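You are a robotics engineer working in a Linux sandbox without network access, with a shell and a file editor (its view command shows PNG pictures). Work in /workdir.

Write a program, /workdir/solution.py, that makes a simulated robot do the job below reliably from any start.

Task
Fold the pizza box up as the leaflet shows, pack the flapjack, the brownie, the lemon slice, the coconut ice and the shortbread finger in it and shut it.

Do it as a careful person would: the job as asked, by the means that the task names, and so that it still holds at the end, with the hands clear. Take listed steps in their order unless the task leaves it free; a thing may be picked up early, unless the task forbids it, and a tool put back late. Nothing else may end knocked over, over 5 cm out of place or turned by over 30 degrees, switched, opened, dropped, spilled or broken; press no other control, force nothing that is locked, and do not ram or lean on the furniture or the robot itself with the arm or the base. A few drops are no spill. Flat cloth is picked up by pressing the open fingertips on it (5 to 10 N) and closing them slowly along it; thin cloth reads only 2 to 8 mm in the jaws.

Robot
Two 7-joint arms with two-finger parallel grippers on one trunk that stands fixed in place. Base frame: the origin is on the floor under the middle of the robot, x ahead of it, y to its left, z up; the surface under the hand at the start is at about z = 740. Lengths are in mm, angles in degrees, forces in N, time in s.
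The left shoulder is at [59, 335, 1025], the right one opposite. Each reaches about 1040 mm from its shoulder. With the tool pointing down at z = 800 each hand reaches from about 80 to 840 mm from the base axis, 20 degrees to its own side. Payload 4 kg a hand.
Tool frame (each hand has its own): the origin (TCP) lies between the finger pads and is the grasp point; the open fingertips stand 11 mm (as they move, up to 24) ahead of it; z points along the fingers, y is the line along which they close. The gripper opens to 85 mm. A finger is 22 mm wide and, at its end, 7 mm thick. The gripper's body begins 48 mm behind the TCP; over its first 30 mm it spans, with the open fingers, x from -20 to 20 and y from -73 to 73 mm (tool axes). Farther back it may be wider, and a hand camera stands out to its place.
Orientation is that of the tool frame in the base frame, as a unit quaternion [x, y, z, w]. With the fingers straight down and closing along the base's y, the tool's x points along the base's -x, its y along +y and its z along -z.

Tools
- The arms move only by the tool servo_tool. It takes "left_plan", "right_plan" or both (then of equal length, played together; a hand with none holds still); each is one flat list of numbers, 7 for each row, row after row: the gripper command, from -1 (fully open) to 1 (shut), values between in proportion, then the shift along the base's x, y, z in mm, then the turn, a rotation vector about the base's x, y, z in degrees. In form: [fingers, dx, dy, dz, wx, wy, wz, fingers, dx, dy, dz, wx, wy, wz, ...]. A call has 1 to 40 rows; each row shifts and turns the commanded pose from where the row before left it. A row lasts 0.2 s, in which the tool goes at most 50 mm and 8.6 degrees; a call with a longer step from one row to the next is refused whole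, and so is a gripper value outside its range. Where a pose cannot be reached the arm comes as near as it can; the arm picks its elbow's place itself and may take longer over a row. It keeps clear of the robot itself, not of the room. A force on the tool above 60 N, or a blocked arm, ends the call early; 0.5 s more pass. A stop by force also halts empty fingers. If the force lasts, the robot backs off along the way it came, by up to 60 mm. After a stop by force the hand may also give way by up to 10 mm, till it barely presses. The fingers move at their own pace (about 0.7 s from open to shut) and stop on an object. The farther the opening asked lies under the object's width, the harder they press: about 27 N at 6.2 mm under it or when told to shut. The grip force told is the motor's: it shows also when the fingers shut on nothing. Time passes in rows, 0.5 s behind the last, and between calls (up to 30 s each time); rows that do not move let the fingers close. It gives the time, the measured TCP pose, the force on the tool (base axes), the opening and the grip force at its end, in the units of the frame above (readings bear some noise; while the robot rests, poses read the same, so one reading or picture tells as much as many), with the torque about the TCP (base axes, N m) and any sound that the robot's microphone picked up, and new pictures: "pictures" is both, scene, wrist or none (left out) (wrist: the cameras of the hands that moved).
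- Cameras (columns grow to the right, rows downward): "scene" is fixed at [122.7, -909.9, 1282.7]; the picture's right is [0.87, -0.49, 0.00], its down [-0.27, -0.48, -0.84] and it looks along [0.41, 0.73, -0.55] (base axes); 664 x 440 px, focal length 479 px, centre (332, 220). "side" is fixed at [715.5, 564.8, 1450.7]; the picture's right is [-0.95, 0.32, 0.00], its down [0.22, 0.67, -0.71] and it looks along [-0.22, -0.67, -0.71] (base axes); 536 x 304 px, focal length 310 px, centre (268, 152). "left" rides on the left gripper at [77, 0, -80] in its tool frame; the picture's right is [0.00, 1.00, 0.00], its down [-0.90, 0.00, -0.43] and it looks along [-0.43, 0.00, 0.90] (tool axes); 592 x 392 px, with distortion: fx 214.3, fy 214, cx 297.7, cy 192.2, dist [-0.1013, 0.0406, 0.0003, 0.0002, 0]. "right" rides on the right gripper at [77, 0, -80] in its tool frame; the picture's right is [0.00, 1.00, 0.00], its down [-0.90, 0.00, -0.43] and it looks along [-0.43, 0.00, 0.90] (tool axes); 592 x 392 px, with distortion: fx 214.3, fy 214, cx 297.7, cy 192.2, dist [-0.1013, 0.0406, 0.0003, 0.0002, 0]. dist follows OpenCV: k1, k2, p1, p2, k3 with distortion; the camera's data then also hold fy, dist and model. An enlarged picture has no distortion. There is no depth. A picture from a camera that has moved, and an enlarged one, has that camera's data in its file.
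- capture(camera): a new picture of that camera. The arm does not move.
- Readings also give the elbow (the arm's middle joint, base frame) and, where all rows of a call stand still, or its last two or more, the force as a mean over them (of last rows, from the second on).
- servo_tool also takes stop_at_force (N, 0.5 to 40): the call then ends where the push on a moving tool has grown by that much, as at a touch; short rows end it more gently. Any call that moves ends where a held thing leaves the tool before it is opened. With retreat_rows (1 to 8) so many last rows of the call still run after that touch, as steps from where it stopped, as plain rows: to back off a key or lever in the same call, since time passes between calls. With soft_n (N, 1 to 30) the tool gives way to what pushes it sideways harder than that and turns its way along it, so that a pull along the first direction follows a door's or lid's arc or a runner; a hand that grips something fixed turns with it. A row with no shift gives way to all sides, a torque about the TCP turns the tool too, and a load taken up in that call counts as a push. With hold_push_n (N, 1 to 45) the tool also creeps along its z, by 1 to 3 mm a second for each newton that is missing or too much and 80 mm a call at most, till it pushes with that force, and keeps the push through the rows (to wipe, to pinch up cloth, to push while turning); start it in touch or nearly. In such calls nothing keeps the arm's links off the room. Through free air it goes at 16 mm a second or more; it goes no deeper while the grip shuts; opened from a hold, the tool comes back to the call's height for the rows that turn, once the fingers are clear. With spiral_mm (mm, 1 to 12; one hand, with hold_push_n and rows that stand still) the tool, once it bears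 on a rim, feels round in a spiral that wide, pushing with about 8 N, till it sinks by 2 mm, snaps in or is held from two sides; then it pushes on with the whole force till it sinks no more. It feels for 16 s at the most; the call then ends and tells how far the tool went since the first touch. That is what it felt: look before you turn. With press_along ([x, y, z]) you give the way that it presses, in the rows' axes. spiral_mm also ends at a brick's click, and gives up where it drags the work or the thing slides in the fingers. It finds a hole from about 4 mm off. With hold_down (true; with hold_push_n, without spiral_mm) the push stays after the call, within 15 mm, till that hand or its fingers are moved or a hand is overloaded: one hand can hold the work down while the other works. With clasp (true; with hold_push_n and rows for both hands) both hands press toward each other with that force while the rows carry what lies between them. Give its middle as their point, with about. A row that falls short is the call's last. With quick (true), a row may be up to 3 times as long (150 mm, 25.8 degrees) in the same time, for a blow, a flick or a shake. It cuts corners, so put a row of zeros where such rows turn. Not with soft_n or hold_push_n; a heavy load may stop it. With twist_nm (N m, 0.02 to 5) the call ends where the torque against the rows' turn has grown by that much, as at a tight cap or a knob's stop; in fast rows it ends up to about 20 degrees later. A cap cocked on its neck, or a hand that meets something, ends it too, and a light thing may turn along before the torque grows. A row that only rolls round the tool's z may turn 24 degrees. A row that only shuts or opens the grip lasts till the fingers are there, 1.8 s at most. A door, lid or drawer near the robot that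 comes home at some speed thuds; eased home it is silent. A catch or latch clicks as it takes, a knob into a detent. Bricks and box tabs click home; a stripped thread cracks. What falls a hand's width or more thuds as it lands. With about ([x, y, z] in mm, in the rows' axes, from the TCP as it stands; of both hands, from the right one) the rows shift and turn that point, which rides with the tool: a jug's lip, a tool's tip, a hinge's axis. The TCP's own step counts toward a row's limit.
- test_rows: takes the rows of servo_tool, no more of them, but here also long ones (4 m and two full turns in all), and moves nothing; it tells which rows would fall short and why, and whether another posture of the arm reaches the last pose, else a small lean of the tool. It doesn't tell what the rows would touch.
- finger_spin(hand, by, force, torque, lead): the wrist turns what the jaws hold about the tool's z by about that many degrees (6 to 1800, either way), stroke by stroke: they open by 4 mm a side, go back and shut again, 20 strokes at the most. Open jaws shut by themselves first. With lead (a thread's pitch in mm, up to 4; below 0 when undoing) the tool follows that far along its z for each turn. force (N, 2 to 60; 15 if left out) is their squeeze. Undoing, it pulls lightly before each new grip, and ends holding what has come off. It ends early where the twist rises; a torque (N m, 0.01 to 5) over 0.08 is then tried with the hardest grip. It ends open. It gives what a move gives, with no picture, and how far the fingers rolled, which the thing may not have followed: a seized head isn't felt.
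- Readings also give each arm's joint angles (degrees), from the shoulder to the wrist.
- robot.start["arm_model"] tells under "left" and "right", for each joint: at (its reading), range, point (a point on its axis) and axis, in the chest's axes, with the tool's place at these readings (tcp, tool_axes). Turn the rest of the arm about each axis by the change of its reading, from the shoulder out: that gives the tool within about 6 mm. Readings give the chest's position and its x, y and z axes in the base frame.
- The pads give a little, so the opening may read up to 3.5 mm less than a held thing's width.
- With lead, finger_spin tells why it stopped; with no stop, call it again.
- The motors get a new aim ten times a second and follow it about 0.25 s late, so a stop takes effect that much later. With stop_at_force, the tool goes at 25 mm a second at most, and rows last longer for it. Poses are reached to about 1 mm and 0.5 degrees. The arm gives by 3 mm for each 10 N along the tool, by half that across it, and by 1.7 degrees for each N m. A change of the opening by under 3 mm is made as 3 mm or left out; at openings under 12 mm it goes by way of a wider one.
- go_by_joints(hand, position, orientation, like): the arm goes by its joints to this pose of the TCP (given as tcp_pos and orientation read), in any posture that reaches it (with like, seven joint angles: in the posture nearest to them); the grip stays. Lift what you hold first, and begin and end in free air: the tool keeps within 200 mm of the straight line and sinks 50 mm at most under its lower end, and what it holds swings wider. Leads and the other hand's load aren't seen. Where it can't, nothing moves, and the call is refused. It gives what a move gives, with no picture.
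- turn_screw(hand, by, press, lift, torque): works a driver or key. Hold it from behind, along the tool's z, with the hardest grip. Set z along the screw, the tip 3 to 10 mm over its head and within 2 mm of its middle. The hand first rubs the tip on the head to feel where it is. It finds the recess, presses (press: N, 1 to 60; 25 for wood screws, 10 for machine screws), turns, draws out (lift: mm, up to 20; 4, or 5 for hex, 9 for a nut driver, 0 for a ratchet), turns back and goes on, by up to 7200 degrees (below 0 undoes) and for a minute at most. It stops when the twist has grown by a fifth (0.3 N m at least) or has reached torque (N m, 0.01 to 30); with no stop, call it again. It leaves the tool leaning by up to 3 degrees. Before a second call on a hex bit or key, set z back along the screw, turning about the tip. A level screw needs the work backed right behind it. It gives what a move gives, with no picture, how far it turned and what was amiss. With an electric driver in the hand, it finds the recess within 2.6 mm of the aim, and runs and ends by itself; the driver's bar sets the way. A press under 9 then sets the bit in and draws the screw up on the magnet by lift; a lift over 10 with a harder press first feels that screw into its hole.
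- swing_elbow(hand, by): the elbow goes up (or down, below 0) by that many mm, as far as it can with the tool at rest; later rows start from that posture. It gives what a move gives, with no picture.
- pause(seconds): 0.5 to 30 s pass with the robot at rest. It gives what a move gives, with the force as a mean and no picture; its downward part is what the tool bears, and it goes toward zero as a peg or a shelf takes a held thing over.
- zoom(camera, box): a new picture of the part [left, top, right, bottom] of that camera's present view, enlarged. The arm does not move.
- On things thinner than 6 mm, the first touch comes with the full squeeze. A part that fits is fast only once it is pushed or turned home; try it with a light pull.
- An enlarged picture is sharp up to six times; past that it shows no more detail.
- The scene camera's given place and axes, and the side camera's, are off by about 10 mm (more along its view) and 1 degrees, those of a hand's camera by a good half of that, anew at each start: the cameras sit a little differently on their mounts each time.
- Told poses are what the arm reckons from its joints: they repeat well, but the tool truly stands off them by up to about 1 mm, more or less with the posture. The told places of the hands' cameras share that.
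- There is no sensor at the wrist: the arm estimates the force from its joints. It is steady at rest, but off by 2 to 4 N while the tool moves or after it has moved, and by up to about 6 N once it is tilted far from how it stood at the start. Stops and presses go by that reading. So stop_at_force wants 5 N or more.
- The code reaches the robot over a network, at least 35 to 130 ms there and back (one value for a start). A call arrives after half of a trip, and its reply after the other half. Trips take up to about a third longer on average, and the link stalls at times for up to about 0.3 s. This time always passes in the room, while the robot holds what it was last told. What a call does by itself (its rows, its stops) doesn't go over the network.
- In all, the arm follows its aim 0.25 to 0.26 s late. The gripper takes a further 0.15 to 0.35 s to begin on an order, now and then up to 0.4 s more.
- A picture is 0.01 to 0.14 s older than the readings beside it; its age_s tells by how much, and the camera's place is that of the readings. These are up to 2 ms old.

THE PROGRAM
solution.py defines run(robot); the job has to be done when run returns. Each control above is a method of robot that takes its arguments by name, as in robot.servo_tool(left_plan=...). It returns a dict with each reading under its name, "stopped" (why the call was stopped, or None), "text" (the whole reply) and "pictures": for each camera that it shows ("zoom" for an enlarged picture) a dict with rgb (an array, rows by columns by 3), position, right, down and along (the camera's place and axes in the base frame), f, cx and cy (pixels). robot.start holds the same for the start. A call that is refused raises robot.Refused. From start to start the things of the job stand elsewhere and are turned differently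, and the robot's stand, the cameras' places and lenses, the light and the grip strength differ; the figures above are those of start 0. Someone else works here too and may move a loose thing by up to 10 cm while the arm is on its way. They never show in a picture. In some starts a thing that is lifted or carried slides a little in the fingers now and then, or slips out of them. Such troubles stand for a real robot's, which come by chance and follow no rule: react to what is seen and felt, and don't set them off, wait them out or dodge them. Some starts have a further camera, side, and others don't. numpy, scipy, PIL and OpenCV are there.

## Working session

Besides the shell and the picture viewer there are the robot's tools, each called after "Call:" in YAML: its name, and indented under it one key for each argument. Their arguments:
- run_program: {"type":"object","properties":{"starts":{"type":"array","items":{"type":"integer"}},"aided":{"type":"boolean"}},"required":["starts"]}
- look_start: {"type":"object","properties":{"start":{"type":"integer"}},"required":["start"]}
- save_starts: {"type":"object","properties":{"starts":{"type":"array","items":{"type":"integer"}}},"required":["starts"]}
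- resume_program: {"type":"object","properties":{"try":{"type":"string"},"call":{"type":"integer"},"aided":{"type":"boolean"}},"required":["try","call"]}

Start 0 reads:
time_s: 0.0
left_tcp_pos: [499.0, 214.7, 1003.7]
left_orientation: [0.0, 1.0, 0.0, 0.0]
left_ft_force: [0.0, 0.0, 0.0]
left_torque: [0.0, 0.0, 0.0]
left_width: 85.2
left_grasp_force: 0.0
left_joint angles: [-9.5, 26.3, -36.8, 86.1, 16.1, 73.0, 150.8]
left_elbow: [239.1, 367.2, 1404.0]
right_tcp_pos: [487.0, -241.5, 1051.7]
right_orientation: [0.0, 1.0, 0.0, 0.001]
right_ft_force: [0.0, 0.0, 0.0]
right_torque: [0.0, 0.0, 0.0]
right_width: 85.2
right_grasp_force: 0.1
right_joint angles: [-27.9, 30.6, -65.5, 82.7, 27.8, 84.2, 142.8]
right_elbow: [241.0, -436.1, 1390.0]
chest position: [-0.0, -0.1, 1024.8]
chest axes: [[1.0, 0.0004, 0.0], [-0.0004, 1.0, 0.0], [0.0, 0.0, 1.0]]
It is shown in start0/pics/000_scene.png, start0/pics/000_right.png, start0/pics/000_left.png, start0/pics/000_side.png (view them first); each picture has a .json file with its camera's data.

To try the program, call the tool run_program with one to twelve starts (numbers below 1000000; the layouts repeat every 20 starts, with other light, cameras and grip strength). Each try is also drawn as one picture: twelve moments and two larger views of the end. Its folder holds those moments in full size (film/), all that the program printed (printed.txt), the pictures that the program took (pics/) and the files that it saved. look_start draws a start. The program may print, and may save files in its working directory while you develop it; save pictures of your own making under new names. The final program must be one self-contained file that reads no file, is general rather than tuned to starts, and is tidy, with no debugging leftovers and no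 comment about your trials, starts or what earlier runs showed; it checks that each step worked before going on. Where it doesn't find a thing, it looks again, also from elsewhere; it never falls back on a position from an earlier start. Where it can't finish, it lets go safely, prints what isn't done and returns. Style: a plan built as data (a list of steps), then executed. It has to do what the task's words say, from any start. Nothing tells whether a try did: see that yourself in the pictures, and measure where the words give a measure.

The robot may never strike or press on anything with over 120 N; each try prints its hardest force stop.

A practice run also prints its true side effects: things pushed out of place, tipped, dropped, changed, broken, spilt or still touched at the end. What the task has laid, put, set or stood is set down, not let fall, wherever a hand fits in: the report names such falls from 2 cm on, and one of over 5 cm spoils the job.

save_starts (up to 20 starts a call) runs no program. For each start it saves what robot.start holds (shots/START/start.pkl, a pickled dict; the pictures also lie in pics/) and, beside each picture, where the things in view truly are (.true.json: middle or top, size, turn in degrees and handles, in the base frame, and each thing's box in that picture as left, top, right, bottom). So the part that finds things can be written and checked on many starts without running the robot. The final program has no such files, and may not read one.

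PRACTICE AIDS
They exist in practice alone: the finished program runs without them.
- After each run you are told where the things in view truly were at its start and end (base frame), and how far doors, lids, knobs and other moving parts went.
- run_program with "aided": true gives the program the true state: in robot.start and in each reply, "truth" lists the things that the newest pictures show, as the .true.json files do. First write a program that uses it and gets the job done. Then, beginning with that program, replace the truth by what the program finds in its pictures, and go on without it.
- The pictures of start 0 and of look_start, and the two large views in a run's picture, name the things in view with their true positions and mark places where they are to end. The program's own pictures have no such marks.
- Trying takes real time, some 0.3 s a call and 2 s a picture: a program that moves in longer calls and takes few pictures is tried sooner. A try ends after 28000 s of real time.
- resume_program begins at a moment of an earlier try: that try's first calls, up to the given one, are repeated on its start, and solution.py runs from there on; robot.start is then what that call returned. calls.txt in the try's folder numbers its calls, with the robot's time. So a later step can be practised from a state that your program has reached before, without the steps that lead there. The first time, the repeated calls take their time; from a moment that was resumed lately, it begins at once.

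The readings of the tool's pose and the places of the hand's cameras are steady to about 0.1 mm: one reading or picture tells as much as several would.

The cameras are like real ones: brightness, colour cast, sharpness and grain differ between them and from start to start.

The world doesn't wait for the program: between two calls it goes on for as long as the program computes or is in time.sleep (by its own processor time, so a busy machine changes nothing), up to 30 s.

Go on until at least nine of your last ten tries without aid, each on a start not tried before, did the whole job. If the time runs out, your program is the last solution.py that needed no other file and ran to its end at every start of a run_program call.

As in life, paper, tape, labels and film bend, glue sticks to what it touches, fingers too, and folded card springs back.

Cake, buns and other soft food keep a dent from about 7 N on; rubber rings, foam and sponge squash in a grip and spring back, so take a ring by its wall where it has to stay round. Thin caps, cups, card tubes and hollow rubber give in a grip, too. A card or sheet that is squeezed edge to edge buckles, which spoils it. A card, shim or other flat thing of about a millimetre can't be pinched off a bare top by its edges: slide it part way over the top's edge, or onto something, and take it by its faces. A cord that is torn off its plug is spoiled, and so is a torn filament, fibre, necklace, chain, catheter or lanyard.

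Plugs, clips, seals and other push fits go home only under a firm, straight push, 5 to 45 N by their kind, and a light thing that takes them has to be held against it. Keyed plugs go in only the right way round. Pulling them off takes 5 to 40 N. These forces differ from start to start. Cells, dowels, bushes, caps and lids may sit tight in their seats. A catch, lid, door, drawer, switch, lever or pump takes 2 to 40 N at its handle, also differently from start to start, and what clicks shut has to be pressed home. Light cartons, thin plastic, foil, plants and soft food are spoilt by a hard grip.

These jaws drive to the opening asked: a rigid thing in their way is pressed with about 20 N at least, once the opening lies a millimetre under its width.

```bash
cd /workdir; ls -laR . | head -50; cat start0/pics/*.json; nproc; free -g; python3 -V
```

```text
.:
total 16
drwxr-xr-x  4 agent agent 4096 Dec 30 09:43 .
drwxr-xr-x 22 root  root  4096 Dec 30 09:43 ..
drwxr-xr-x  2 agent agent 4096 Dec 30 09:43 pics
drwxr-xr-x  3 agent agent 4096 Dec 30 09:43 start0

./pics:
total 8
drwxr-xr-x 2 agent agent 4096 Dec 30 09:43 .
drwxr-xr-x 4 agent agent 4096 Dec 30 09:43 ..

./start0:
total 12
drwxr-xr-x 3 agent agent 4096 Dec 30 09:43 .
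drwxr-xr-x 4 agent agent 4096 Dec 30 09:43 ..
drwxr-xr-x 2 agent agent 4096 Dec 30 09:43 pics

./start0/pics:
total 1392
drwxr-xr-x 2 agent agent   4096 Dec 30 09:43 .
drwxr-xr-x 3 agent agent   4096 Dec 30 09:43 ..
-rw-r--r-- 1 agent agent    270 Jan  1  1970 000_left.json
-rw-r--r-- 1 agent agent 294322 Jan  1  1970 000_left.png
-rw-r--r-- 1 agent agent    272 Jan  1  1970 000_right.json
-rw-r--r-- 1 agent agent 377031 Jan  1  1970 000_right.png
-rw-r--r-- 1 agent agent    197 Jan  1  1970 000_scene.json
-rw-r--r-- 1 agent agent 467180 Jan  1  1970 000_scene.png
-rw-r--r-- 1 agent agent    193 Jan  1  1970 000_side.json
-rw-r--r-- 1 agent agent 252130 Jan  1  1970 000_side.png
{"position": [422.1, 214.5, 1083.8], "right": [0.0007, 1.0, 0.0008], "down": [0.9027, -0.001, 0.4303], "along": [0.4303, 0.0004, -0.9027], "f": 214.3, "cx": 297.7, "cy": 192.2, "fy": 214.0, "dist": [-0.1013, 0.0406, 0.0003, 0.0002, 0], "model": "radial", "age_s": 0.092}{"position": [409.7, -241.9, 1132.6], "right": [0.0015, 1.0, 0.0014], "down": [0.9019, -0.0019, 0.4319], "along": [0.4319, 0.0006, -0.9019], "f": 214.3, "cx": 297.7, "cy": 192.2, "fy": 214.0, "dist": [-0.1013, 0.0406, 0.0003, 0.0002, 0], "model": "radial", "age_s": 0.113}{"position": [122.7, -909.9, 1282.7], "right": [0.8738, -0.4862, 0.0], "down": [-0.2662, -0.4785, -0.8367], "along": [0.4068, 0.7312, -0.5476], "f": 479.2, "cx": 332.0, "cy": 220.0, "age_s": 0.097}{"position": [715.5, 564.8, 1450.7], "right": [-0.9484, 0.317, 0.0], "down": [0.224, 0.6703, -0.7075], "along": [-0.2243, -0.671, -0.7068], "f": 309.5, "cx": 268.0, "cy": 152.0, "age_s": 0.119}2
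               total        used        free      shared  buff/cache   available
Mem:               3           0           3           0           0           3
Swap:              0           0           0
Python 3.13.15
```

View /workdir/start0/pics/000_scene.png

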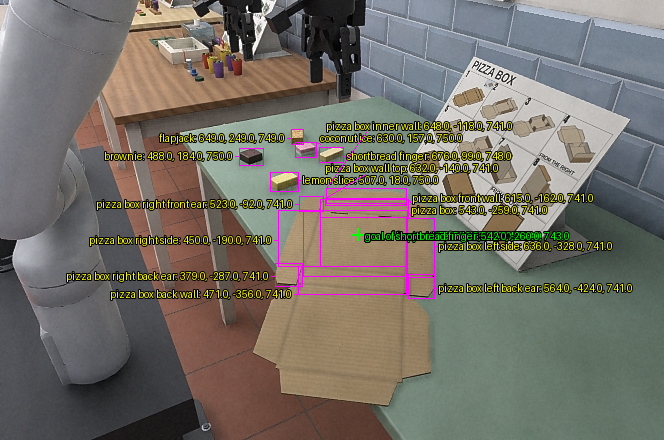

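View /workdir/start0/pics/000_right.png

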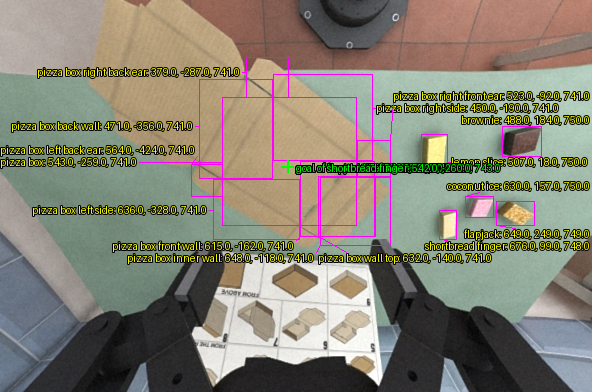

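View /workdir/start0/pics/000_left.png

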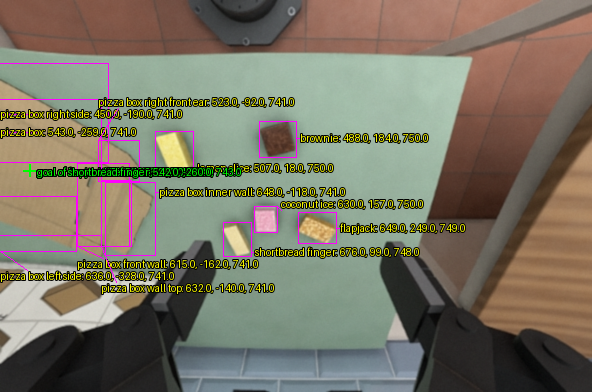

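View /workdir/start0/pics/000_side.png

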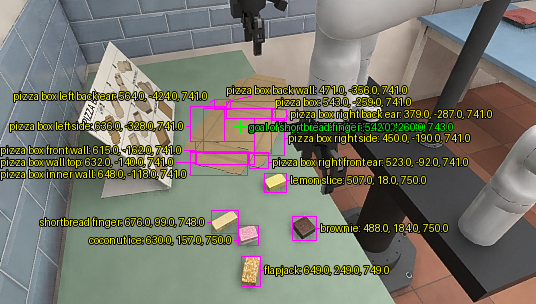

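Call:
save_starts:
  starts: [0,1,2,3,4,5,6,7,8,9,10,11,12,13,14,15,16,17,18,19]

```text
shots/0: start.pkl, pics/000_scene.true.json, pics/000_right.true.json, pics/000_left.true.json, pics/000_side.true.json
shots/1: start.pkl, pics/000_scene.true.json, pics/000_right.true.json, pics/000_left.true.json, pics/000_side.true.json
shots/2: start.pkl, pics/000_scene.true.json, pics/000_right.true.json, pics/000_left.true.json, pics/000_side.true.json
shots/3: start.pkl, pics/000_scene.true.json, pics/000_right.true.json, pics/000_left.true.json, pics/000_side.true.json
shots/4: start.pkl, pics/000_scene.true.json, pics/000_right.true.json, pics/000_left.true.json, pics/000_side.true.json
shots/5: start.pkl, pics/000_scene.true.json, pics/000_right.true.json, pics/000_left.true.json, pics/000_side.true.json
shots/6: start.pkl, pics/000_scene.true.json, pics/000_right.true.json, pics/000_left.true.json, pics/000_side.true.json
shots/7: start.pkl, pics/000_scene.true.json, pics/000_right.true.json, pics/000_left.true.json, pics/000_side.true.json
shots/8: start.pkl, pics/000_scene.true.json, pics/000_right.true.json, pics/000_left.true.json, pics/000_side.true.json
shots/9: start.pkl, pics/000_scene.true.json, pics/000_right.true.json, pics/000_left.true.json, pics/000_side.true.json
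shots/10: start.pkl, pics/000_scene.true.json, pics/000_right.true.json, pics/000_left.true.json, pics/000_side.true.json
shots/11: start.pkl, pics/000_scene.true.json, pics/000_right.true.json, pics/000_left.true.json, pics/000_side.true.json
shots/12: start.pkl, pics/000_scene.true.json, pics/000_right.true.json, pics/000_left.true.json, pics/000_side.true.json
shots/13: start.pkl, pics/000_scene.true.json, pics/000_right.true.json, pics/000_left.true.json, pics/000_side.true.json
shots/14: start.pkl, pics/000_scene.true.json, pics/000_right.true.json, pics/000_left.true.json, pics/000_side.true.json
shots/15: start.pkl, pics/000_scene.true.json, pics/000_right.true.json, pics/000_left.true.json, pics/000_side.true.json
shots/16: start.pkl, pics/000_scene.true.json, pics/000_right.true.json, pics/000_left.true.json, pics/000_side.true.json
shots/17: start.pkl, pics/000_scene.true.json, pics/000_right.true.json, pics/000_left.true.json, pics/000_side.true.json
shots/18: start.pkl, pics/000_scene.true.json, pics/000_right.true.json, pics/000_left.true.json, pics/000_side.true.json
shots/19: start.pkl, pics/000_scene.true.json, pics/000_right.true.json, pics/000_left.true.json, pics/000_side.true.json
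```

```bash
cd /workdir; ls shots/0 shots/0/pics; cat shots/0/pics/000_scene.true.json; echo; cat shots/0/pics/000_right.true.json; python3 -c "
import pickle
d=pickle.load(open('shots/0/start.pkl','rb'))
for k,v in d.items():
    if k=='pictures':
        for c,p in v.items(): print(c,{a:(b if a!='rgb' else b.shape) for a,b in p.items()})
    else: print(k,v)
"; pip list 2>/dev/null
```

```text
shots/0:
pics
start.pkl

shots/0/pics:
000_left.json
000_left.png
000_left.true.json
000_right.json
000_right.png
000_right.true.json
000_scene.json
000_scene.png
000_scene.true.json
000_side.json
000_side.png
000_side.true.json
{"time_s": 0.0, "things": [{"name": "pizza box", "centre": [543.0, -259.0, 741.0], "size": [183.0, 193.0, 3.0], "yaw": 143.0, "tilt": 0, "foot_top_z": [740.0, 743.0], "box": [303, 210, 407, 276]}, {"name": "flapjack", "centre": [649.0, 249.0, 749.0], "size": [62.0, 34.0, 19.0], "yaw": 63.0, "tilt": 0, "foot_top_z": [740.0, 759.0], "box": [291, 129, 303, 144]}, {"name": "pizza box inside", "top": [542.0, -260.0, 743.0], "size": [156.0, 156.0], "yaw": 143.0}, {"name": "brownie", "centre": [488.0, 184.0, 750.0], "size": [44.0, 44.0, 21.0], "yaw": 104.0, "tilt": 0, "foot_top_z": [740.0, 761.0], "box": [239, 148, 263, 165]}, {"name": "lemon slice", "centre": [507.0, 18.0, 750.0], "size": [58.0, 34.0, 21.0], "yaw": -170.0, "tilt": 0, "foot_top_z": [740.0, 761.0], "box": [270, 172, 298, 191]}, {"name": "coconut ice", "centre": [630.0, 157.0, 750.0], "size": [44.0, 36.0, 20.0], "yaw": -179.0, "tilt": 0, "foot_top_z": [740.0, 760.0], "box": [295, 142, 316, 157]}, {"name": "shortbread finger", "centre": [676.0, 99.0, 748.0], "size": [66.0, 28.0, 17.0], "yaw": 16.0, "tilt": 0, "foot_top_z": [740.0, 757.0], "box": [319, 147, 343, 162]}, {"name": "pizza box right side",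 "centre": [450.0, -190.0, 741.0], "moves": "turns", "axis": [0.6, 0.8, 0.0], "pivot": [470.0, -204.0, 741.0], "now": 0.0, "shut_open": [90.0, 0.0], "box": [278, 210, 320, 266]}, {"name": "pizza box back wall", "centre": [471.0, -356.0, 741.0], "moves": "turns", "axis": [-0.8, 0.6, 0.0], "pivot": [486.0, -337.0, 741.0], "now": -0.0, "shut_open": [90.0, 0.0], "box": [298, 266, 406, 294]}, {"name": "pizza box right back ear", "centre": [379.0, -287.0, 741.0], "handles": [[370.0, -306.0, 741.0]], "moves": "turns", "axis": [-0.8, 0.6, 0.0], "pivot": [394.0, -265.0, 741.0], "now": 0.0, "shut_open": [90.0, 0.0], "box": [275, 263, 302, 286]}, {"name": "pizza box front wall", "centre": [615.0, -162.0, 741.0], "moves": "turns", "axis": [0.8, -0.6, 0.0], "pivot": [601.0, -181.0, 741.0], "now": -0.0, "shut_open": [90.0, 0.0], "box": [320, 199, 408, 217]}, {"name": "pizza box right front ear", "centre": [523.0, -92.0, 741.0], "handles": [[540.0, -76.0, 741.0]], "moves": "turns", "axis": [0.8, -0.6, 0.0], "pivot": [505.0, -115.0, 741.0], "now": -0.0, "shut_open": [90.0, 0.0], "box": [299, 196, 323, 211]}, {"name": "pizza box left side", "centre": [636.0, -328.0, 741.0], "moves": "turns", "axis": [-0.6, -0.8, 0.0], "pivot": [617.0, -314.0, 741.0], "now": -0.0, "shut_open": [90.0, 0.0], "box": [406, 218, 434, 277]}, {"name": "pizza box wall top", "centre": [632.0, -140.0, 741.0], "moves": "turns", "axis": [0.8, -0.6, 0.0], "pivot": [629.0, -143.0, 741.0], "now": -0.0, "shut_open": [90.0, 0.0], "box": [325, 198, 406, 205]}, {"name": "pizza box left back ear", "centre": [564.0, -424.0, 741.0], "handles": [[544.0, -435.0, 741.0]], "moves": "turns", "axis": [-0.8, 0.6, 0.0], "pivot": [581.0, -403.0, 741.0], "now": 0.0, "shut_open": [90.0, 0.0], "box": [408, 274, 434, 298]}, {"name": "pizza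 box inner wall", "centre": [648.0, -118.0, 741.0], "handles": [[657.0, -106.0, 741.0]], "moves": "turns", "axis": [0.8, -0.6, 0.0], "pivot": [633.0, -137.0, 741.0], "now": 0.0, "shut_open": [90.0, 0.0], "box": [326, 188, 406, 203]}]}
{"time_s": 0.0, "things": [{"name": "pizza box", "centre": [543.0, -259.0, 741.0], "size": [183.0, 193.0, 3.0], "yaw": 143.0, "tilt": 0, "foot_top_z": [740.0, 743.0], "box": [222, 97, 356, 225]}, {"name": "flapjack", "centre": [649.0, 249.0, 749.0], "size": [62.0, 34.0, 19.0], "yaw": 63.0, "tilt": 0, "foot_top_z": [740.0, 759.0], "box": [496, 201, 534, 225]}, {"name": "pizza box inside", "top": [542.0, -260.0, 743.0], "size": [156.0, 156.0], "yaw": 143.0}, {"name": "brownie", "centre": [488.0, 184.0, 750.0], "size": [44.0, 44.0, 21.0], "yaw": 104.0, "tilt": 0, "foot_top_z": [740.0, 761.0], "box": [502, 126, 541, 156]}, {"name": "lemon slice", "centre": [507.0, 18.0, 750.0], "size": [58.0, 34.0, 21.0], "yaw": -170.0, "tilt": 0, "foot_top_z": [740.0, 761.0], "box": [421, 134, 447, 169]}, {"name": "coconut ice", "centre": [630.0, 157.0, 750.0], "size": [44.0, 36.0, 20.0], "yaw": -179.0, "tilt": 0, "foot_top_z": [740.0, 760.0], "box": [465, 196, 493, 217]}, {"name": "shortbread finger", "centre": [676.0, 99.0, 748.0], "size": [66.0, 28.0, 17.0], "yaw": 16.0, "tilt": 0, "foot_top_z": [740.0, 757.0], "box": [439, 210, 456, 239]}, {"name": "pizza box right side", "centre": [450.0, -190.0, 741.0], "moves": "turns", "axis": [0.6, 0.8, 0.0], "pivot": [470.0, -204.0, 741.0], "now": 0.0, "shut_open": [90.0, 0.0], "box": [273, 74, 372, 160]}, {"name": "pizza box back wall", "centre": [471.0, -356.0, 741.0], "moves": "turns", "axis": [-0.8, 0.6, 0.0], "pivot": [486.0, -337.0, 741.0], "now": -0.0, "shut_open": [90.0, 0.0], "box": [199, 79, 272, 178]}, {"name":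 "pizza box right back ear", "centre": [379.0, -287.0, 741.0], "handles": [[370.0, -306.0, 741.0]], "moves": "turns", "axis": [-0.8, 0.6, 0.0], "pivot": [394.0, -265.0, 741.0], "now": 0.0, "shut_open": [90.0, 0.0], "box": [246, 57, 288, 97]}, {"name": "pizza box front wall", "centre": [615.0, -162.0, 741.0], "moves": "turns", "axis": [0.8, -0.6, 0.0], "pivot": [601.0, -181.0, 741.0], "now": -0.0, "shut_open": [90.0, 0.0], "box": [300, 161, 374, 236]}, {"name": "pizza box right front ear", "centre": [523.0, -92.0, 741.0], "handles": [[540.0, -76.0, 741.0]], "moves": "turns", "axis": [0.8, -0.6, 0.0], "pivot": [505.0, -115.0, 741.0], "now": -0.0, "shut_open": [90.0, 0.0], "box": [357, 140, 390, 176]}, {"name": "pizza box left side", "centre": [636.0, -328.0, 741.0], "moves": "turns", "axis": [-0.6, -0.8, 0.0], "pivot": [617.0, -314.0, 741.0], "now": -0.0, "shut_open": [90.0, 0.0], "box": [213, 179, 299, 239]}, {"name": "pizza box wall top", "centre": [632.0, -140.0, 741.0], "moves": "turns", "axis": [0.8, -0.6, 0.0], "pivot": [629.0, -143.0, 741.0], "now": -0.0, "shut_open": [90.0, 0.0], "box": [318, 176, 375, 236]}, {"name": "pizza box left back ear", "centre": [564.0, -424.0, 741.0], "handles": [[544.0, -435.0, 741.0]], "moves": "turns", "axis": [-0.8, 0.6, 0.0], "pivot": [581.0, -403.0, 741.0], "now": 0.0, "shut_open": [90.0, 0.0], "box": [191, 164, 222, 196]}, {"name": "pizza box inner wall", "centre": [648.0, -118.0, 741.0], "handles": [[657.0, -106.0, 741.0]], "moves": "turns", "axis": [0.8, -0.6, 0.0], "pivot": [633.0, -137.0, 741.0], "now": 0.0, "shut_open": [90.0, 0.0], "box": [320, 177, 390, 245]}]}stopped None
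text time_s: 0.0
left_tcp_pos: [499.0, 214.7, 1003.7]
left_orientation: [0.0, 1.0, 0.0, 0.0]
left_ft_force: [0.0, 0.0, 0.0]
left_torque: [0.0, 0.0, 0.0]
left_width: 85.2
left_grasp_force: 0.0
left_joint angles: [-9.5, 26.3, -36.8, 86.1, 16.1, 73.0, 150.8]
left_elbow: [239.1, 367.2, 1404.0]
right_tcp_pos: [487.0, -241.5, 1051.7]
right_orientation: [0.0, 1.0, 0.0, 0.001]
right_ft_force: [0.0, 0.0, 0.0]
right_torque: [0.0, 0.0, 0.0]
right_width: 85.2
right_grasp_force: 0.1
right_joint angles: [-27.9, 30.6, -65.5, 82.7, 27.8, 84.2, 142.8]
right_elbow: [241.0, -436.1, 1390.0]
chest position: [-0.0, -0.1, 1024.8]
chest axes: [[1.0, 0.0004, 0.0], [-0.0004, 1.0, 0.0], [0.0, 0.0, 1.0]]
time_s 0.0
left_tcp_pos [499.0, 214.7, 1003.7]
left_orientation [0.0, 1.0, 0.0, 0.0]
left_ft_force [0.0, 0.0, 0.0]
left_torque [0.0, 0.0, 0.0]
left_width 85.2
left_grasp_force 0.0
left_joint angles [-9.5, 26.3, -36.8, 86.1, 16.1, 73.0, 150.8]
left_elbow [239.1, 367.2, 1404.0]
right_tcp_pos [487.0, -241.5, 1051.7]
right_orientation [0.0, 1.0, 0.0, 0.001]
right_ft_force [0.0, 0.0, 0.0]
right_torque [0.0, 0.0, 0.0]
right_width 85.2
right_grasp_force 0.1
right_joint angles [-27.9, 30.6, -65.5, 82.7, 27.8, 84.2, 142.8]
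right_elbow [241.0, -436.1, 1390.0]
chest position [-0.0, -0.1, 1024.8]
chest axes [[1.0, 0.0004, 0.0], [-0.0004, 1.0, 0.0], [0.0, 0.0, 1.0]]
scene {'position': array([ 122.7, -909.9, 1282.7]), 'right': array([ 0.8738, -0.4862,  0.    ]), 'down': array([-0.2662, -0.4785, -0.8367]), 'along': array([ 0.4068,  0.7312, -0.5476]), 'f': 479.2, 'cx': 332.0, 'cy': 220.0, 'age_s': 0.097, 'rgb': (440, 664, 3)}
right {'position': array([ 409.7, -241.9, 1132.6]), 'right': array([0.0015, 1.    , 0.0014]), 'down': array([ 0.9019, -0.0019,  0.4319]), 'along': array([ 4.319e-01,  6.000e-04, -9.019e-01]), 'f': 214.3, 'cx': 297.7, 'cy': 192.2, 'fy': 214.0, 'dist': array([-0.1013,  0.0406,  0.0003,  0.0002,  0.    ]), 'model': 'radial', 'age_s': 0.113, 'rgb': (392, 592, 3)}
left {'position': array([ 422.1,  214.5, 1083.8]), 'right': array([7.e-04, 1.e+00, 8.e-04]), 'down': array([ 0.9027, -0.001 ,  0.4303]), 'along': array([ 4.303e-01,  4.000e-04, -9.027e-01]), 'f': 214.3, 'cx': 297.7, 'cy': 192.2, 'fy': 214.0, 'dist': array([-0.1013,  0.0406,  0.0003,  0.0002,  0.    ]), 'model': 'radial', 'age_s': 0.092, 'rgb': (392, 592, 3)}
side {'position': array([ 715.5,  564.8, 1450.7]), 'right': array([-0.9484,  0.317 ,  0.    ]), 'down': array([ 0.224 ,  0.6703, -0.7075]), 'along': array([-0.2243, -0.671 , -0.7068]), 'f': 309.5, 'cx': 268.0, 'cy': 152.0, 'age_s': 0.119, 'rgb': (304, 536, 3)}
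arm_model {'left': {'at': [-9.54, 26.31, -36.81, 86.09, 16.11, 73.0, 150.83], 'range': [[-175.0, 175.0], [-126.0, 126.0], [-175.0, 175.0], [2.0, 145.0], [-175.0, 175.0], [-117.0, 117.0], [-175.0, 175.0]], 'point': [[60.0, 330.0, -128.4], [59.1, 335.3, 0.0], [150.0, 357.0, 188.6], [239.4, 366.9, 378.9], [411.0, 264.2, 319.5], [499.3, 214.7, 288.5], [499.1, 214.6, 121.0]], 'axis': [[0.0, 0.0, -1.0], [-0.1658, 0.9862, 0.0], [0.4371, 0.0735, 0.8964], [0.3969, 0.8786, -0.2656], [0.835, -0.4658, -0.2929], [0.4871, 0.8734, -0.0003], [-0.0006, 0.0, -1.0]], 'slides': [False, False, False, False, False, False, False], 'tcp': [499.0, 214.6, -21.0], 'tool_axes': [[-1.0, -0.0004, 0.0006], [-0.0004, 1.0, 0.0], [-0.0006, 0.0, -1.0]]}, 'right': {'at': [-27.88, 30.64, -65.49, 82.69, 27.8, 84.17, 142.76], 'range': [[-175.0, 175.0], [-126.0, 126.0], [-175.0, 175.0], [2.0, 145.0], [-175.0, 175.0], [-117.0, 117.0], [-175.0, 175.0]], 'point': [[60.0, -330.0, -128.4], [57.5, -334.8, 0.0], [149.3, -390.5, 181.0], [240.9, -436.0, 365.0], [402.9, -305.9, 347.0], [486.7, -242.0, 336.4], [486.8, -241.8, 169.0]], 'axis': [[0.0, 0.0, 1.0], [0.4677, 0.8839, 0.0], [-0.4505, 0.2384, -0.8604], [-0.4979, 0.7328, 0.4637], [-0.7924, -0.6018, 0.1002], [-0.6049, 0.7963, -0.0004], [-0.0014, -0.0005, 1.0]], 'slides': [False, False, False, False, False, False, False], 'tcp': [487.0, -241.7, 26.9], 'tool_axes': [[-1.0, 0.0004, -0.0014], [0.0004, 1.0, 0.0005], [0.0014, 0.0005, -1.0]]}}
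```

```bash
cd /workdir; cat > summ.py <<'E'
import json,glob,pickle,numpy as np
for s in range(20):
    T={}
    for f in glob.glob(f'shots/{s}/pics/*.true.json'):
        for t in json.load(open(f))['things']: T[t['name']]=t
    d=pickle.load(open(f'shots/{s}/start.pkl','rb'))
    b=T['pizza box']
    print(s,'box',b['centre'],b['size'],b['yaw'],'cams',list(d['pictures']),'L',d['left_tcp_pos'],'R',d['right_tcp_pos'],'chest',d['chest position'])
    c=np.array(b['centre']);a=np.radians(b['yaw']);R=np.array([[np.cos(a),np.sin(a),0],[-np.sin(a),np.cos(a),0],[0,0,1]])
    for n,t in T.items():
        if 'pivot' in t:
            if s<3: print('    ',n,(R@(np.array(t['centre'])-c)).round(),'piv',(R@(np.array(t['pivot'])-c)).round(),'ax',(R@np.array(t['axis'])).round(1),[ (R@(np.array(h)-c)).round() for h in t.get('handles',[])],t['shut_open'])
        elif n!='pizza box': print('    ',n,t.get('centre',t.get('top')),t['size'],t['yaw'])
E
python3 summ.py
python3 -c "
from PIL import Image
import pickle
for cam in ['scene','right','left']:
  for k in range(2):
    ims=[Image.fromarray(pickle.load(open(f'shots/{s}/start.pkl','rb'))['pictures'][cam]['rgb']) for s in range(k*10,k*10+10)]
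    w,h=ims[0].size
    M=Image.new('RGB',(w*3,h*4))
    for i,m in enumerate(ims): M.paste(m.resize((w,h)),((i%3)*w,(i//3)*h))
    M.save(f'm_{cam}{k}.png')
"
```

```text
0 box [543.0, -259.0, 741.0] [183.0, 193.0, 3.0] 143.0 cams ['scene', 'right', 'left', 'side'] L [499.0, 214.7, 1003.7] R [487.0, -241.5, 1051.7] chest [-0.0, -0.1, 1024.8]
     flapjack [649.0, 249.0, 749.0] [62.0, 34.0, 19.0] 63.0
     pizza box inside [542.0, -260.0, 743.0] [156.0, 156.0] 143.0
     brownie [488.0, 184.0, 750.0] [44.0, 44.0, 21.0] 104.0
     lemon slice [507.0, 18.0, 750.0] [58.0, 34.0, 21.0] -170.0
     coconut ice [630.0, 157.0, 750.0] [44.0, 36.0, 20.0] -179.0
     shortbread finger [676.0, 99.0, 748.0] [66.0, 28.0, 17.0] 16.0
     pizza box right side [116.   1.   0.] piv [91.  0.  0.] ax [ 0. -1.  0.] [] [90.0, 0.0]
     pizza box back wall [ -1. 121.   0.] piv [-1. 97.  0.] ax [1. 0. 0.] [] [90.0, 0.0]
     pizza box right back ear [114. 121.   0.] piv [115.  94.   0.] ax [1. 0. 0.] [array([110., 142.,   0.])] [90.0, 0.0]
     pizza box front wall [   1. -121.    0.] piv [  1. -97.   0.] ax [-1. -0.  0.] [] [90.0, 0.0]
     pizza box right front ear [ 116. -121.    0.] piv [117. -92.   0.] ax [-1. -0.  0.] [array([ 113., -144.,    0.])] [90.0, 0.0]
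     pizza box left side [-116.   -1.    0.] piv [-92.  -1.   0.] ax [-0.  1.  0.] [] [90.0, 0.0]
     pizza box wall top [   1. -149.    0.] piv [   1. -144.    0.] ax [-1. -0.  0.] [] [90.0, 0.0]
     pizza box left back ear [-116.  119.    0.] piv [-117.   92.    0.] ax [1. 0. 0.] [array([-107.,  140.,    0.])] [90.0, 0.0]
     pizza box inner wall [   1. -176.    0.] piv [   2. -152.    0.] ax [-1. -0.  0.] [array([   1., -191.,    0.])] [90.0, 0.0]
1 box [454.0, -235.0, 741.0] [183.0, 193.0, 3.0] 165.0 cams ['scene', 'right', 'left', 'side'] L [494.7, 224.7, 1017.1] R [488.8, -238.3, 1066.3] chest [-0.3, -0.1, 1024.8]
     flapjack [423.0, 115.0, 749.0] [62.0, 34.0, 19.0] 143.0
     pizza box inside [453.0, -236.0, 743.0] [156.0, 156.0] 165.0
     brownie [509.0, 140.0, 750.0] [44.0, 44.0, 21.0] -15.0
     lemon slice [590.0, 168.0, 750.0] [58.0, 34.0, 21.0] 149.0
     coconut ice [619.0, 32.0, 750.0] [44.0, 36.0, 20.0] 169.0
     shortbread finger [377.0, 26.0, 748.0] [66.0, 28.0, 17.0] 173.0
     pizza box left side [-115.    0.    0.] piv [-91.   0.   0.] ax [0. 1. 0.] [] [90.0, 0.0]
     pizza box front wall [   0. -121.    0.] piv [  0. -97.   0.] ax [-1.  0.  0.] [] [90.0, 0.0]
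     pizza box back wall [  1. 120.   0.] piv [ 0. 96.  0.] ax [ 1. -0.  0.] [] [90.0, 0.0]
     pizza box left front ear [-115. -122.    0.] piv [-116.  -93.    0.] ax [-1.  0.  0.] [array([-106., -145.,    0.])] [90.0, 0.0]
     pizza box wall top [   0. -148.    0.] piv [   0. -145.    0.] ax [-1.  0.  0.] [] [90.0, 0.0]
     pizza box left back ear [-115.  120.    0.] piv [-116.   93.    0.] ax [ 1. -0.  0.] [array([-105.,  141.,    0.])] [90.0, 0.0]
     pizza box right side [116.   0.   0.] piv [92. -0.  0.] ax [-0. -1.  0.] [] [90.0, 0.0]
     pizza box inner wall [   0. -175.    0.] piv [   0. -151.    0.] ax [-1.  0.  0.] [array([   0., -190.,    0.])] [90.0, 0.0]
     pizza box right front ear [ 116. -123.    0.] piv [116. -94.   0.] ax [-1.  0.  0.] [array([ 111., -145.,    0.])] [90.0, 0.0]
2 box [432.0, -161.0, 741.0] [183.0, 193.0, 3.0] 163.0 cams ['scene', 'right', 'left', 'side'] L [486.0, 243.2, 993.0] R [522.3, -151.7, 1034.1] chest [-0.1, 0.2, 1024.8]
     flapjack [315.0, 26.0, 749.0] [62.0, 34.0, 19.0] -152.0
     pizza box inside [432.0, -162.0, 743.0] [156.0, 156.0] 163.0
     brownie [492.0, 114.0, 750.0] [44.0, 44.0, 21.0] 98.0
     lemon slice [572.0, 176.0, 750.0] [58.0, 34.0, 21.0] 33.0
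     coconut ice [593.0, 68.0, 750.0] [44.0, 36.0, 20.0] 129.0
     shortbread finger [375.0, 211.0, 748.0] [66.0, 28.0, 17.0] 78.0
     pizza box left side [-116.   -1.    0.] piv [-92.  -1.   0.] ax [-0.  1.  0.] [] [90.0, 0.0]
     pizza box left front ear [-115. -124.    0.] piv [-115.  -95.    0.] ax [-1. -0.  0.] [array([-105., -146.,    0.])] [90.0, 0.0]
     pizza box front wall [   0. -121.    0.] piv [  0. -97.   0.] ax [-1. -0.  0.] [] [90.0, 0.0]
     box leaflet [770.0, -198.0, 873.0] [420.0, 193.0, 265.0] -86.0
     pizza box wall top [   1. -148.    0.] piv [   1. -145.    0.] ax [-1. -0.  0.] [] [90.0, 0.0]
     pizza box left back ear [-117.  119.    0.] piv [-117.   92.    0.] ax [1. 0. 0.] [array([-108.,  140.,    0.])] [90.0, 0.0]
     pizza box inner wall [   1. -175.    0.] piv [   1. -151.    0.] ax [-1. -0.  0.] [array([   1., -191.,    0.])] [90.0, 0.0]
     pizza box back wall [ -1. 121.   0.] piv [-1. 96.  0.] ax [1. 0. 0.] [] [90.0, 0.0]
     pizza box right side [116.   1.   0.] piv [91.  1.  0.] ax [ 0. -1.  0.] [] [90.0, 0.0]
3 box [534.0, -236.0, 741.0] [183.0, 193.0, 3.0] 166.0 cams ['scene', 'right', 'left', 'side'] L [522.3, 149.1, 994.5] R [479.6, -256.0, 1021.0] chest [-0.0, -0.1, 1025.0]
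     flapjack [433.0, 209.0, 749.0] [62.0, 34.0, 19.0] 133.0
     pizza box inside [534.0, -237.0, 743.0] [156.0, 156.0] 166.0
     brownie [416.0, 49.0, 750.0] [44.0, 44.0, 21.0] 81.0
     lemon slice [648.0, 91.0, 750.0] [58.0, 34.0, 21.0] -141.0
     coconut ice [353.0, -31.0, 750.0] [44.0, 36.0, 20.0] 80.0
     shortbread finger [537.0, 83.0, 748.0] [66.0, 28.0, 17.0] -62.0
4 box [472.0, -356.0, 741.0] [183.0, 193.0, 3.0] -167.0 cams ['scene', 'right', 'left', 'side'] L [450.8, 89.6, 1046.0] R [507.2, -382.1, 985.6] chest [0.0, 0.1, 1024.7]
     flapjack [444.0, 73.0, 749.0] [62.0, 34.0, 19.0] -97.0
     pizza box inside [473.0, -357.0, 743.0] [156.0, 156.0] -167.0
     brownie [407.0, -17.0, 750.0] [44.0, 44.0, 21.0] 64.0
     lemon slice [608.0, -7.0, 750.0] [58.0, 34.0, 21.0] 78.0
     coconut ice [376.0, 164.0, 750.0] [44.0, 36.0, 20.0] -22.0
     shortbread finger [332.0, -23.0, 748.0] [66.0, 28.0, 17.0] -123.0
5 box [439.0, -239.0, 741.0] [183.0, 193.0, 3.0] 154.0 cams ['scene', 'right', 'left', 'side'] L [439.8, 134.8, 1055.5] R [497.4, -219.9, 1036.1] chest [0.0, 0.0, 1024.9]
     flapjack [348.0, 31.0, 749.0] [62.0, 34.0, 19.0] 129.0
     pizza box inside [438.0, -241.0, 743.0] [156.0, 156.0] 154.0
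     brownie [430.0, 122.0, 750.0] [44.0, 44.0, 21.0] 46.0
     lemon slice [412.0, 227.0, 750.0] [58.0, 34.0, 21.0] 147.0
     coconut ice [311.0, -44.0, 750.0] [44.0, 36.0, 20.0] 161.0
     shortbread finger [545.0, 178.0, 748.0] [66.0, 28.0, 17.0] 103.0
6 box [360.0, -161.0, 741.0] [183.0, 193.0, 3.0] -163.0 cams ['scene', 'right', 'left', 'side'] L [539.0, 320.8, 985.8] R [507.3, -193.2, 1027.8] chest [-0.1, -0.0, 1024.7]
     flapjack [434.0, 159.0, 749.0] [62.0, 34.0, 19.0] -28.0
     pizza box inside [361.0, -163.0, 743.0] [156.0, 156.0] -163.0
     brownie [276.0, 90.0, 750.0] [44.0, 44.0, 21.0] -93.0
     lemon slice [403.0, 247.0, 750.0] [58.0, 34.0, 21.0] 40.0
     coconut ice [605.0, 200.0, 750.0] [44.0, 36.0, 20.0] 29.0
     shortbread finger [590.0, 64.0, 748.0] [66.0, 28.0, 17.0] 76.0
     box leaflet [698.0, -231.0, 873.0] [420.0, 193.0, 265.0] -89.0
7 box [446.0, -195.0, 741.0] [183.0, 193.0, 3.0] 170.0 cams ['scene', 'right', 'left', 'side'] L [563.8, 274.5, 973.2] R [505.7, -199.8, 1015.3] chest [0.0, 0.2, 1024.6]
     flapjack [397.0, 68.0, 749.0] [62.0, 34.0, 19.0] 5.0
     pizza box inside [446.0, -196.0, 743.0] [156.0, 156.0] 170.0
     brownie [467.0, 136.0, 750.0] [44.0, 44.0, 21.0] -30.0
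     lemon slice [614.0, 44.0, 750.0] [58.0, 34.0, 21.0] -147.0
     coconut ice [538.0, 210.0, 750.0] [44.0, 36.0, 20.0] 53.0
     shortbread finger [617.0, 190.0, 748.0] [66.0, 28.0, 17.0] -158.0
8 box [421.0, -182.0, 741.0] [183.0, 193.0, 3.0] -164.0 cams ['scene', 'right', 'left', 'side'] L [518.3, 162.3, 1021.7] R [489.0, -238.0, 1066.6] chest [-0.0, 0.0, 1024.9]
     flapjack [527.0, 49.0, 749.0] [62.0, 34.0, 19.0] -15.0
     pizza box inside [421.0, -184.0, 743.0] [156.0, 156.0] -164.0
     brownie [428.0, 193.0, 750.0] [44.0, 44.0, 21.0] -126.0
     lemon slice [368.0, 97.0, 750.0] [58.0, 34.0, 21.0] -161.0
     coconut ice [590.0, 126.0, 750.0] [44.0, 36.0, 20.0] 179.0
     shortbread finger [660.0, -10.0, 748.0] [66.0, 28.0, 17.0] 149.0
9 box [421.0, -173.0, 741.0] [183.0, 193.0, 3.0] -168.0 cams ['scene', 'right', 'left', 'side'] L [416.6, 193.8, 1080.0] R [485.0, -245.3, 990.1] chest [-0.1, 0.2, 1024.8]
     flapjack [320.0, 118.0, 749.0] [62.0, 34.0, 19.0] -8.0
     pizza box inside [421.0, -175.0, 743.0] [156.0, 156.0] -168.0
     brownie [565.0, 41.0, 750.0] [44.0, 44.0, 21.0] -113.0
     lemon slice [487.0, 129.0, 750.0] [58.0, 34.0, 21.0] 140.0
     coconut ice [402.0, 112.0, 750.0] [44.0, 36.0, 20.0] 44.0
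     shortbread finger [670.0, 35.0, 748.0] [66.0, 28.0, 17.0] 168.0
10 box [458.0, -170.0, 741.0] [183.0, 193.0, 3.0] 153.0 cams ['scene', 'right', 'left', 'side'] L [483.7, 246.9, 1030.1] R [530.4, -117.3, 978.9] chest [0.0, -0.2, 1024.8]
     flapjack [393.0, 170.0, 749.0] [62.0, 34.0, 19.0] -43.0
     pizza box inside [457.0, -172.0, 743.0] [156.0, 156.0] 153.0
     brownie [550.0, 292.0, 750.0] [44.0, 44.0, 21.0] -74.0
     lemon slice [474.0, 190.0, 750.0] [58.0, 34.0, 21.0] -171.0
     coconut ice [618.0, 43.0, 750.0] [44.0, 36.0, 20.0] -21.0
     shortbread finger [614.0, 189.0, 748.0] [66.0, 28.0, 17.0] -52.0
11 box [489.0, -180.0, 741.0] [183.0, 193.0, 3.0] 148.0 cams ['scene', 'right', 'left', 'side'] L [478.2, 257.4, 1004.9] R [450.6, -91.1, 1065.7] chest [0.0, 0.1, 1024.8]
     flapjack [400.0, 201.0, 749.0] [62.0, 34.0, 19.0] 163.0
     pizza box inside [488.0, -182.0, 743.0] [156.0, 156.0] 148.0
     brownie [432.0, 289.0, 750.0] [44.0, 44.0, 21.0] -68.0
     lemon slice [582.0, 66.0, 750.0] [58.0, 34.0, 21.0] -153.0
     coconut ice [491.0, 73.0, 750.0] [44.0, 36.0, 20.0] -70.0
     shortbread finger [535.0, 316.0, 748.0] [66.0, 28.0, 17.0] 137.0
12 box [480.0, -235.0, 741.0] [183.0, 193.0, 3.0] 178.0 cams ['scene', 'right', 'left', 'side'] L [426.1, 172.4, 1067.8] R [457.4, -293.3, 1037.9] chest [0.0, 0.1, 1024.7]
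     flapjack [657.0, 53.0, 749.0] [62.0, 34.0, 19.0] 13.0
     pizza box inside [480.0, -237.0, 743.0] [156.0, 156.0] 178.0
     brownie [453.0, 40.0, 750.0] [44.0, 44.0, 21.0] 95.0
     lemon slice [566.0, 110.0, 750.0] [58.0, 34.0, 21.0] -98.0
     coconut ice [386.0, 58.0, 750.0] [44.0, 36.0, 20.0] -154.0
     shortbread finger [538.0, 38.0, 748.0] [66.0, 28.0, 17.0] -163.0
13 box [435.0, -145.0, 741.0] [183.0, 193.0, 3.0] 177.0 cams ['scene', 'right', 'left', 'side'] L [473.1, 267.6, 1077.5] R [530.4, -118.6, 1007.0] chest [-0.0, -0.2, 1024.8]
     flapjack [640.0, 50.0, 749.0] [62.0, 34.0, 19.0] 48.0
     pizza box inside [435.0, -147.0, 743.0] [156.0, 156.0] 177.0
     brownie [493.0, 167.0, 750.0] [44.0, 44.0, 21.0] -26.0
     lemon slice [651.0, 176.0, 750.0] [58.0, 34.0, 21.0] 148.0
     coconut ice [334.0, 249.0, 750.0] [44.0, 36.0, 20.0] -22.0
     shortbread finger [487.0, 270.0, 748.0] [66.0, 28.0, 17.0] -49.0
     box leaflet [763.0, -259.0, 873.0] [420.0, 193.0, 265.0] -89.0
14 box [538.0, -176.0, 741.0] [183.0, 193.0, 3.0] 156.0 cams ['scene', 'right', 'left', 'side'] L [485.8, 243.7, 1025.7] R [512.5, -182.4, 977.0] chest [-0.1, -0.1, 1024.9]
     flapjack [542.0, 126.0, 749.0] [62.0, 34.0, 19.0] 30.0
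     pizza box inside [537.0, -178.0, 743.0] [156.0, 156.0] 156.0
     brownie [400.0, 29.0, 750.0] [44.0, 44.0, 21.0] 32.0
     lemon slice [660.0, 71.0, 750.0] [58.0, 34.0, 21.0] 120.0
     coconut ice [396.0, 157.0, 750.0] [44.0, 36.0, 20.0] -68.0
     shortbread finger [646.0, 167.0, 748.0] [66.0, 28.0, 17.0] -131.0
15 box [373.0, -193.0, 741.0] [183.0, 193.0, 3.0] 172.0 cams ['scene', 'right', 'left', 'side'] L [480.6, 253.5, 1065.9] R [512.1, -183.5, 1007.7] chest [0.0, 0.0, 1024.8]
     flapjack [510.0, 217.0, 749.0] [62.0, 34.0, 19.0] -74.0
     pizza box inside [373.0, -194.0, 743.0] [156.0, 156.0] 172.0
     brownie [353.0, 148.0, 750.0] [44.0, 44.0, 21.0] 162.0
     lemon slice [477.0, 137.0, 750.0] [58.0, 34.0, 21.0] 165.0
     coconut ice [295.0, 220.0, 750.0] [44.0, 36.0, 20.0] -87.0
     shortbread finger [414.0, 230.0, 748.0] [66.0, 28.0, 17.0] 81.0
     box leaflet [726.0, -317.0, 873.0] [420.0, 193.0, 265.0] -103.0
16 box [427.0, -295.0, 741.0] [183.0, 193.0, 3.0] -176.0 cams ['scene', 'right', 'left', 'side'] L [517.7, 166.3, 974.4] R [482.1, -251.5, 1046.9] chest [0.0, 0.0, 1024.9]
     flapjack [625.0, -96.0, 749.0] [62.0, 34.0, 19.0] -177.0
     pizza box inside [427.0, -297.0, 743.0] [156.0, 156.0] -176.0
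     brownie [475.0, 204.0, 750.0] [44.0, 44.0, 21.0] -2.0
     lemon slice [590.0, 62.0, 750.0] [58.0, 34.0, 21.0] -37.0
     coconut ice [458.0, 42.0, 750.0] [44.0, 36.0, 20.0] 46.0
     shortbread finger [351.0, 108.0, 748.0] [66.0, 28.0, 17.0] -14.0
17 box [396.0, -184.0, 741.0] [183.0, 193.0, 3.0] -179.0 cams ['scene', 'right', 'left', 'side'] L [429.3, 164.8, 1058.1] R [525.4, -139.1, 975.4] chest [-0.0, -0.1, 1024.7]
     flapjack [294.0, 90.0, 749.0] [62.0, 34.0, 19.0] -89.0
     pizza box inside [396.0, -186.0, 743.0] [156.0, 156.0] -179.0
     brownie [559.0, 270.0, 750.0] [44.0, 44.0, 21.0] 154.0
     lemon slice [491.0, 137.0, 750.0] [58.0, 34.0, 21.0] 53.0
     coconut ice [552.0, 31.0, 750.0] [44.0, 36.0, 20.0] -61.0
     shortbread finger [317.0, 230.0, 748.0] [66.0, 28.0, 17.0] 95.0
     box leaflet [791.0, -171.0, 873.0] [420.0, 193.0, 265.0] -88.0
18 box [403.0, -225.0, 741.0] [183.0, 193.0, 3.0] 178.0 cams ['scene', 'right', 'left', 'side'] L [525.4, 341.9, 994.5] R [440.9, -130.3, 1069.9] chest [-0.2, 0.0, 1024.7]
     flapjack [342.0, 68.0, 749.0] [62.0, 34.0, 19.0] -125.0
     pizza box inside [403.0, -226.0, 743.0] [156.0, 156.0] 178.0
     brownie [510.0, 254.0, 750.0] [44.0, 44.0, 21.0] -6.0
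     lemon slice [380.0, 163.0, 750.0] [58.0, 34.0, 21.0] -110.0
     coconut ice [308.0, 254.0, 750.0] [44.0, 36.0, 20.0] -76.0
     shortbread finger [484.0, 134.0, 748.0] [66.0, 28.0, 17.0] 51.0
     box leaflet [743.0, -140.0, 873.0] [420.0, 193.0, 265.0] -96.0
19 box [501.0, -216.0, 741.0] [183.0, 193.0, 3.0] 144.0 cams ['scene', 'right', 'left', 'side'] L [512.2, 180.3, 987.5] R [503.1, -205.9, 1024.1] chest [0.0, -0.0, 1024.7]
     flapjack [643.0, 120.0, 749.0] [62.0, 34.0, 19.0] 128.0
     pizza box inside [500.0, -217.0, 743.0] [156.0, 156.0] 144.0
     brownie [486.0, 177.0, 750.0] [44.0, 44.0, 21.0] 118.0
     lemon slice [635.0, 43.0, 750.0] [58.0, 34.0, 21.0] 168.0
     coconut ice [379.0, 22.0, 750.0] [44.0, 36.0, 20.0] 40.0
     shortbread finger [375.0, 132.0, 748.0] [66.0, 28.0, 17.0] 99.0
```

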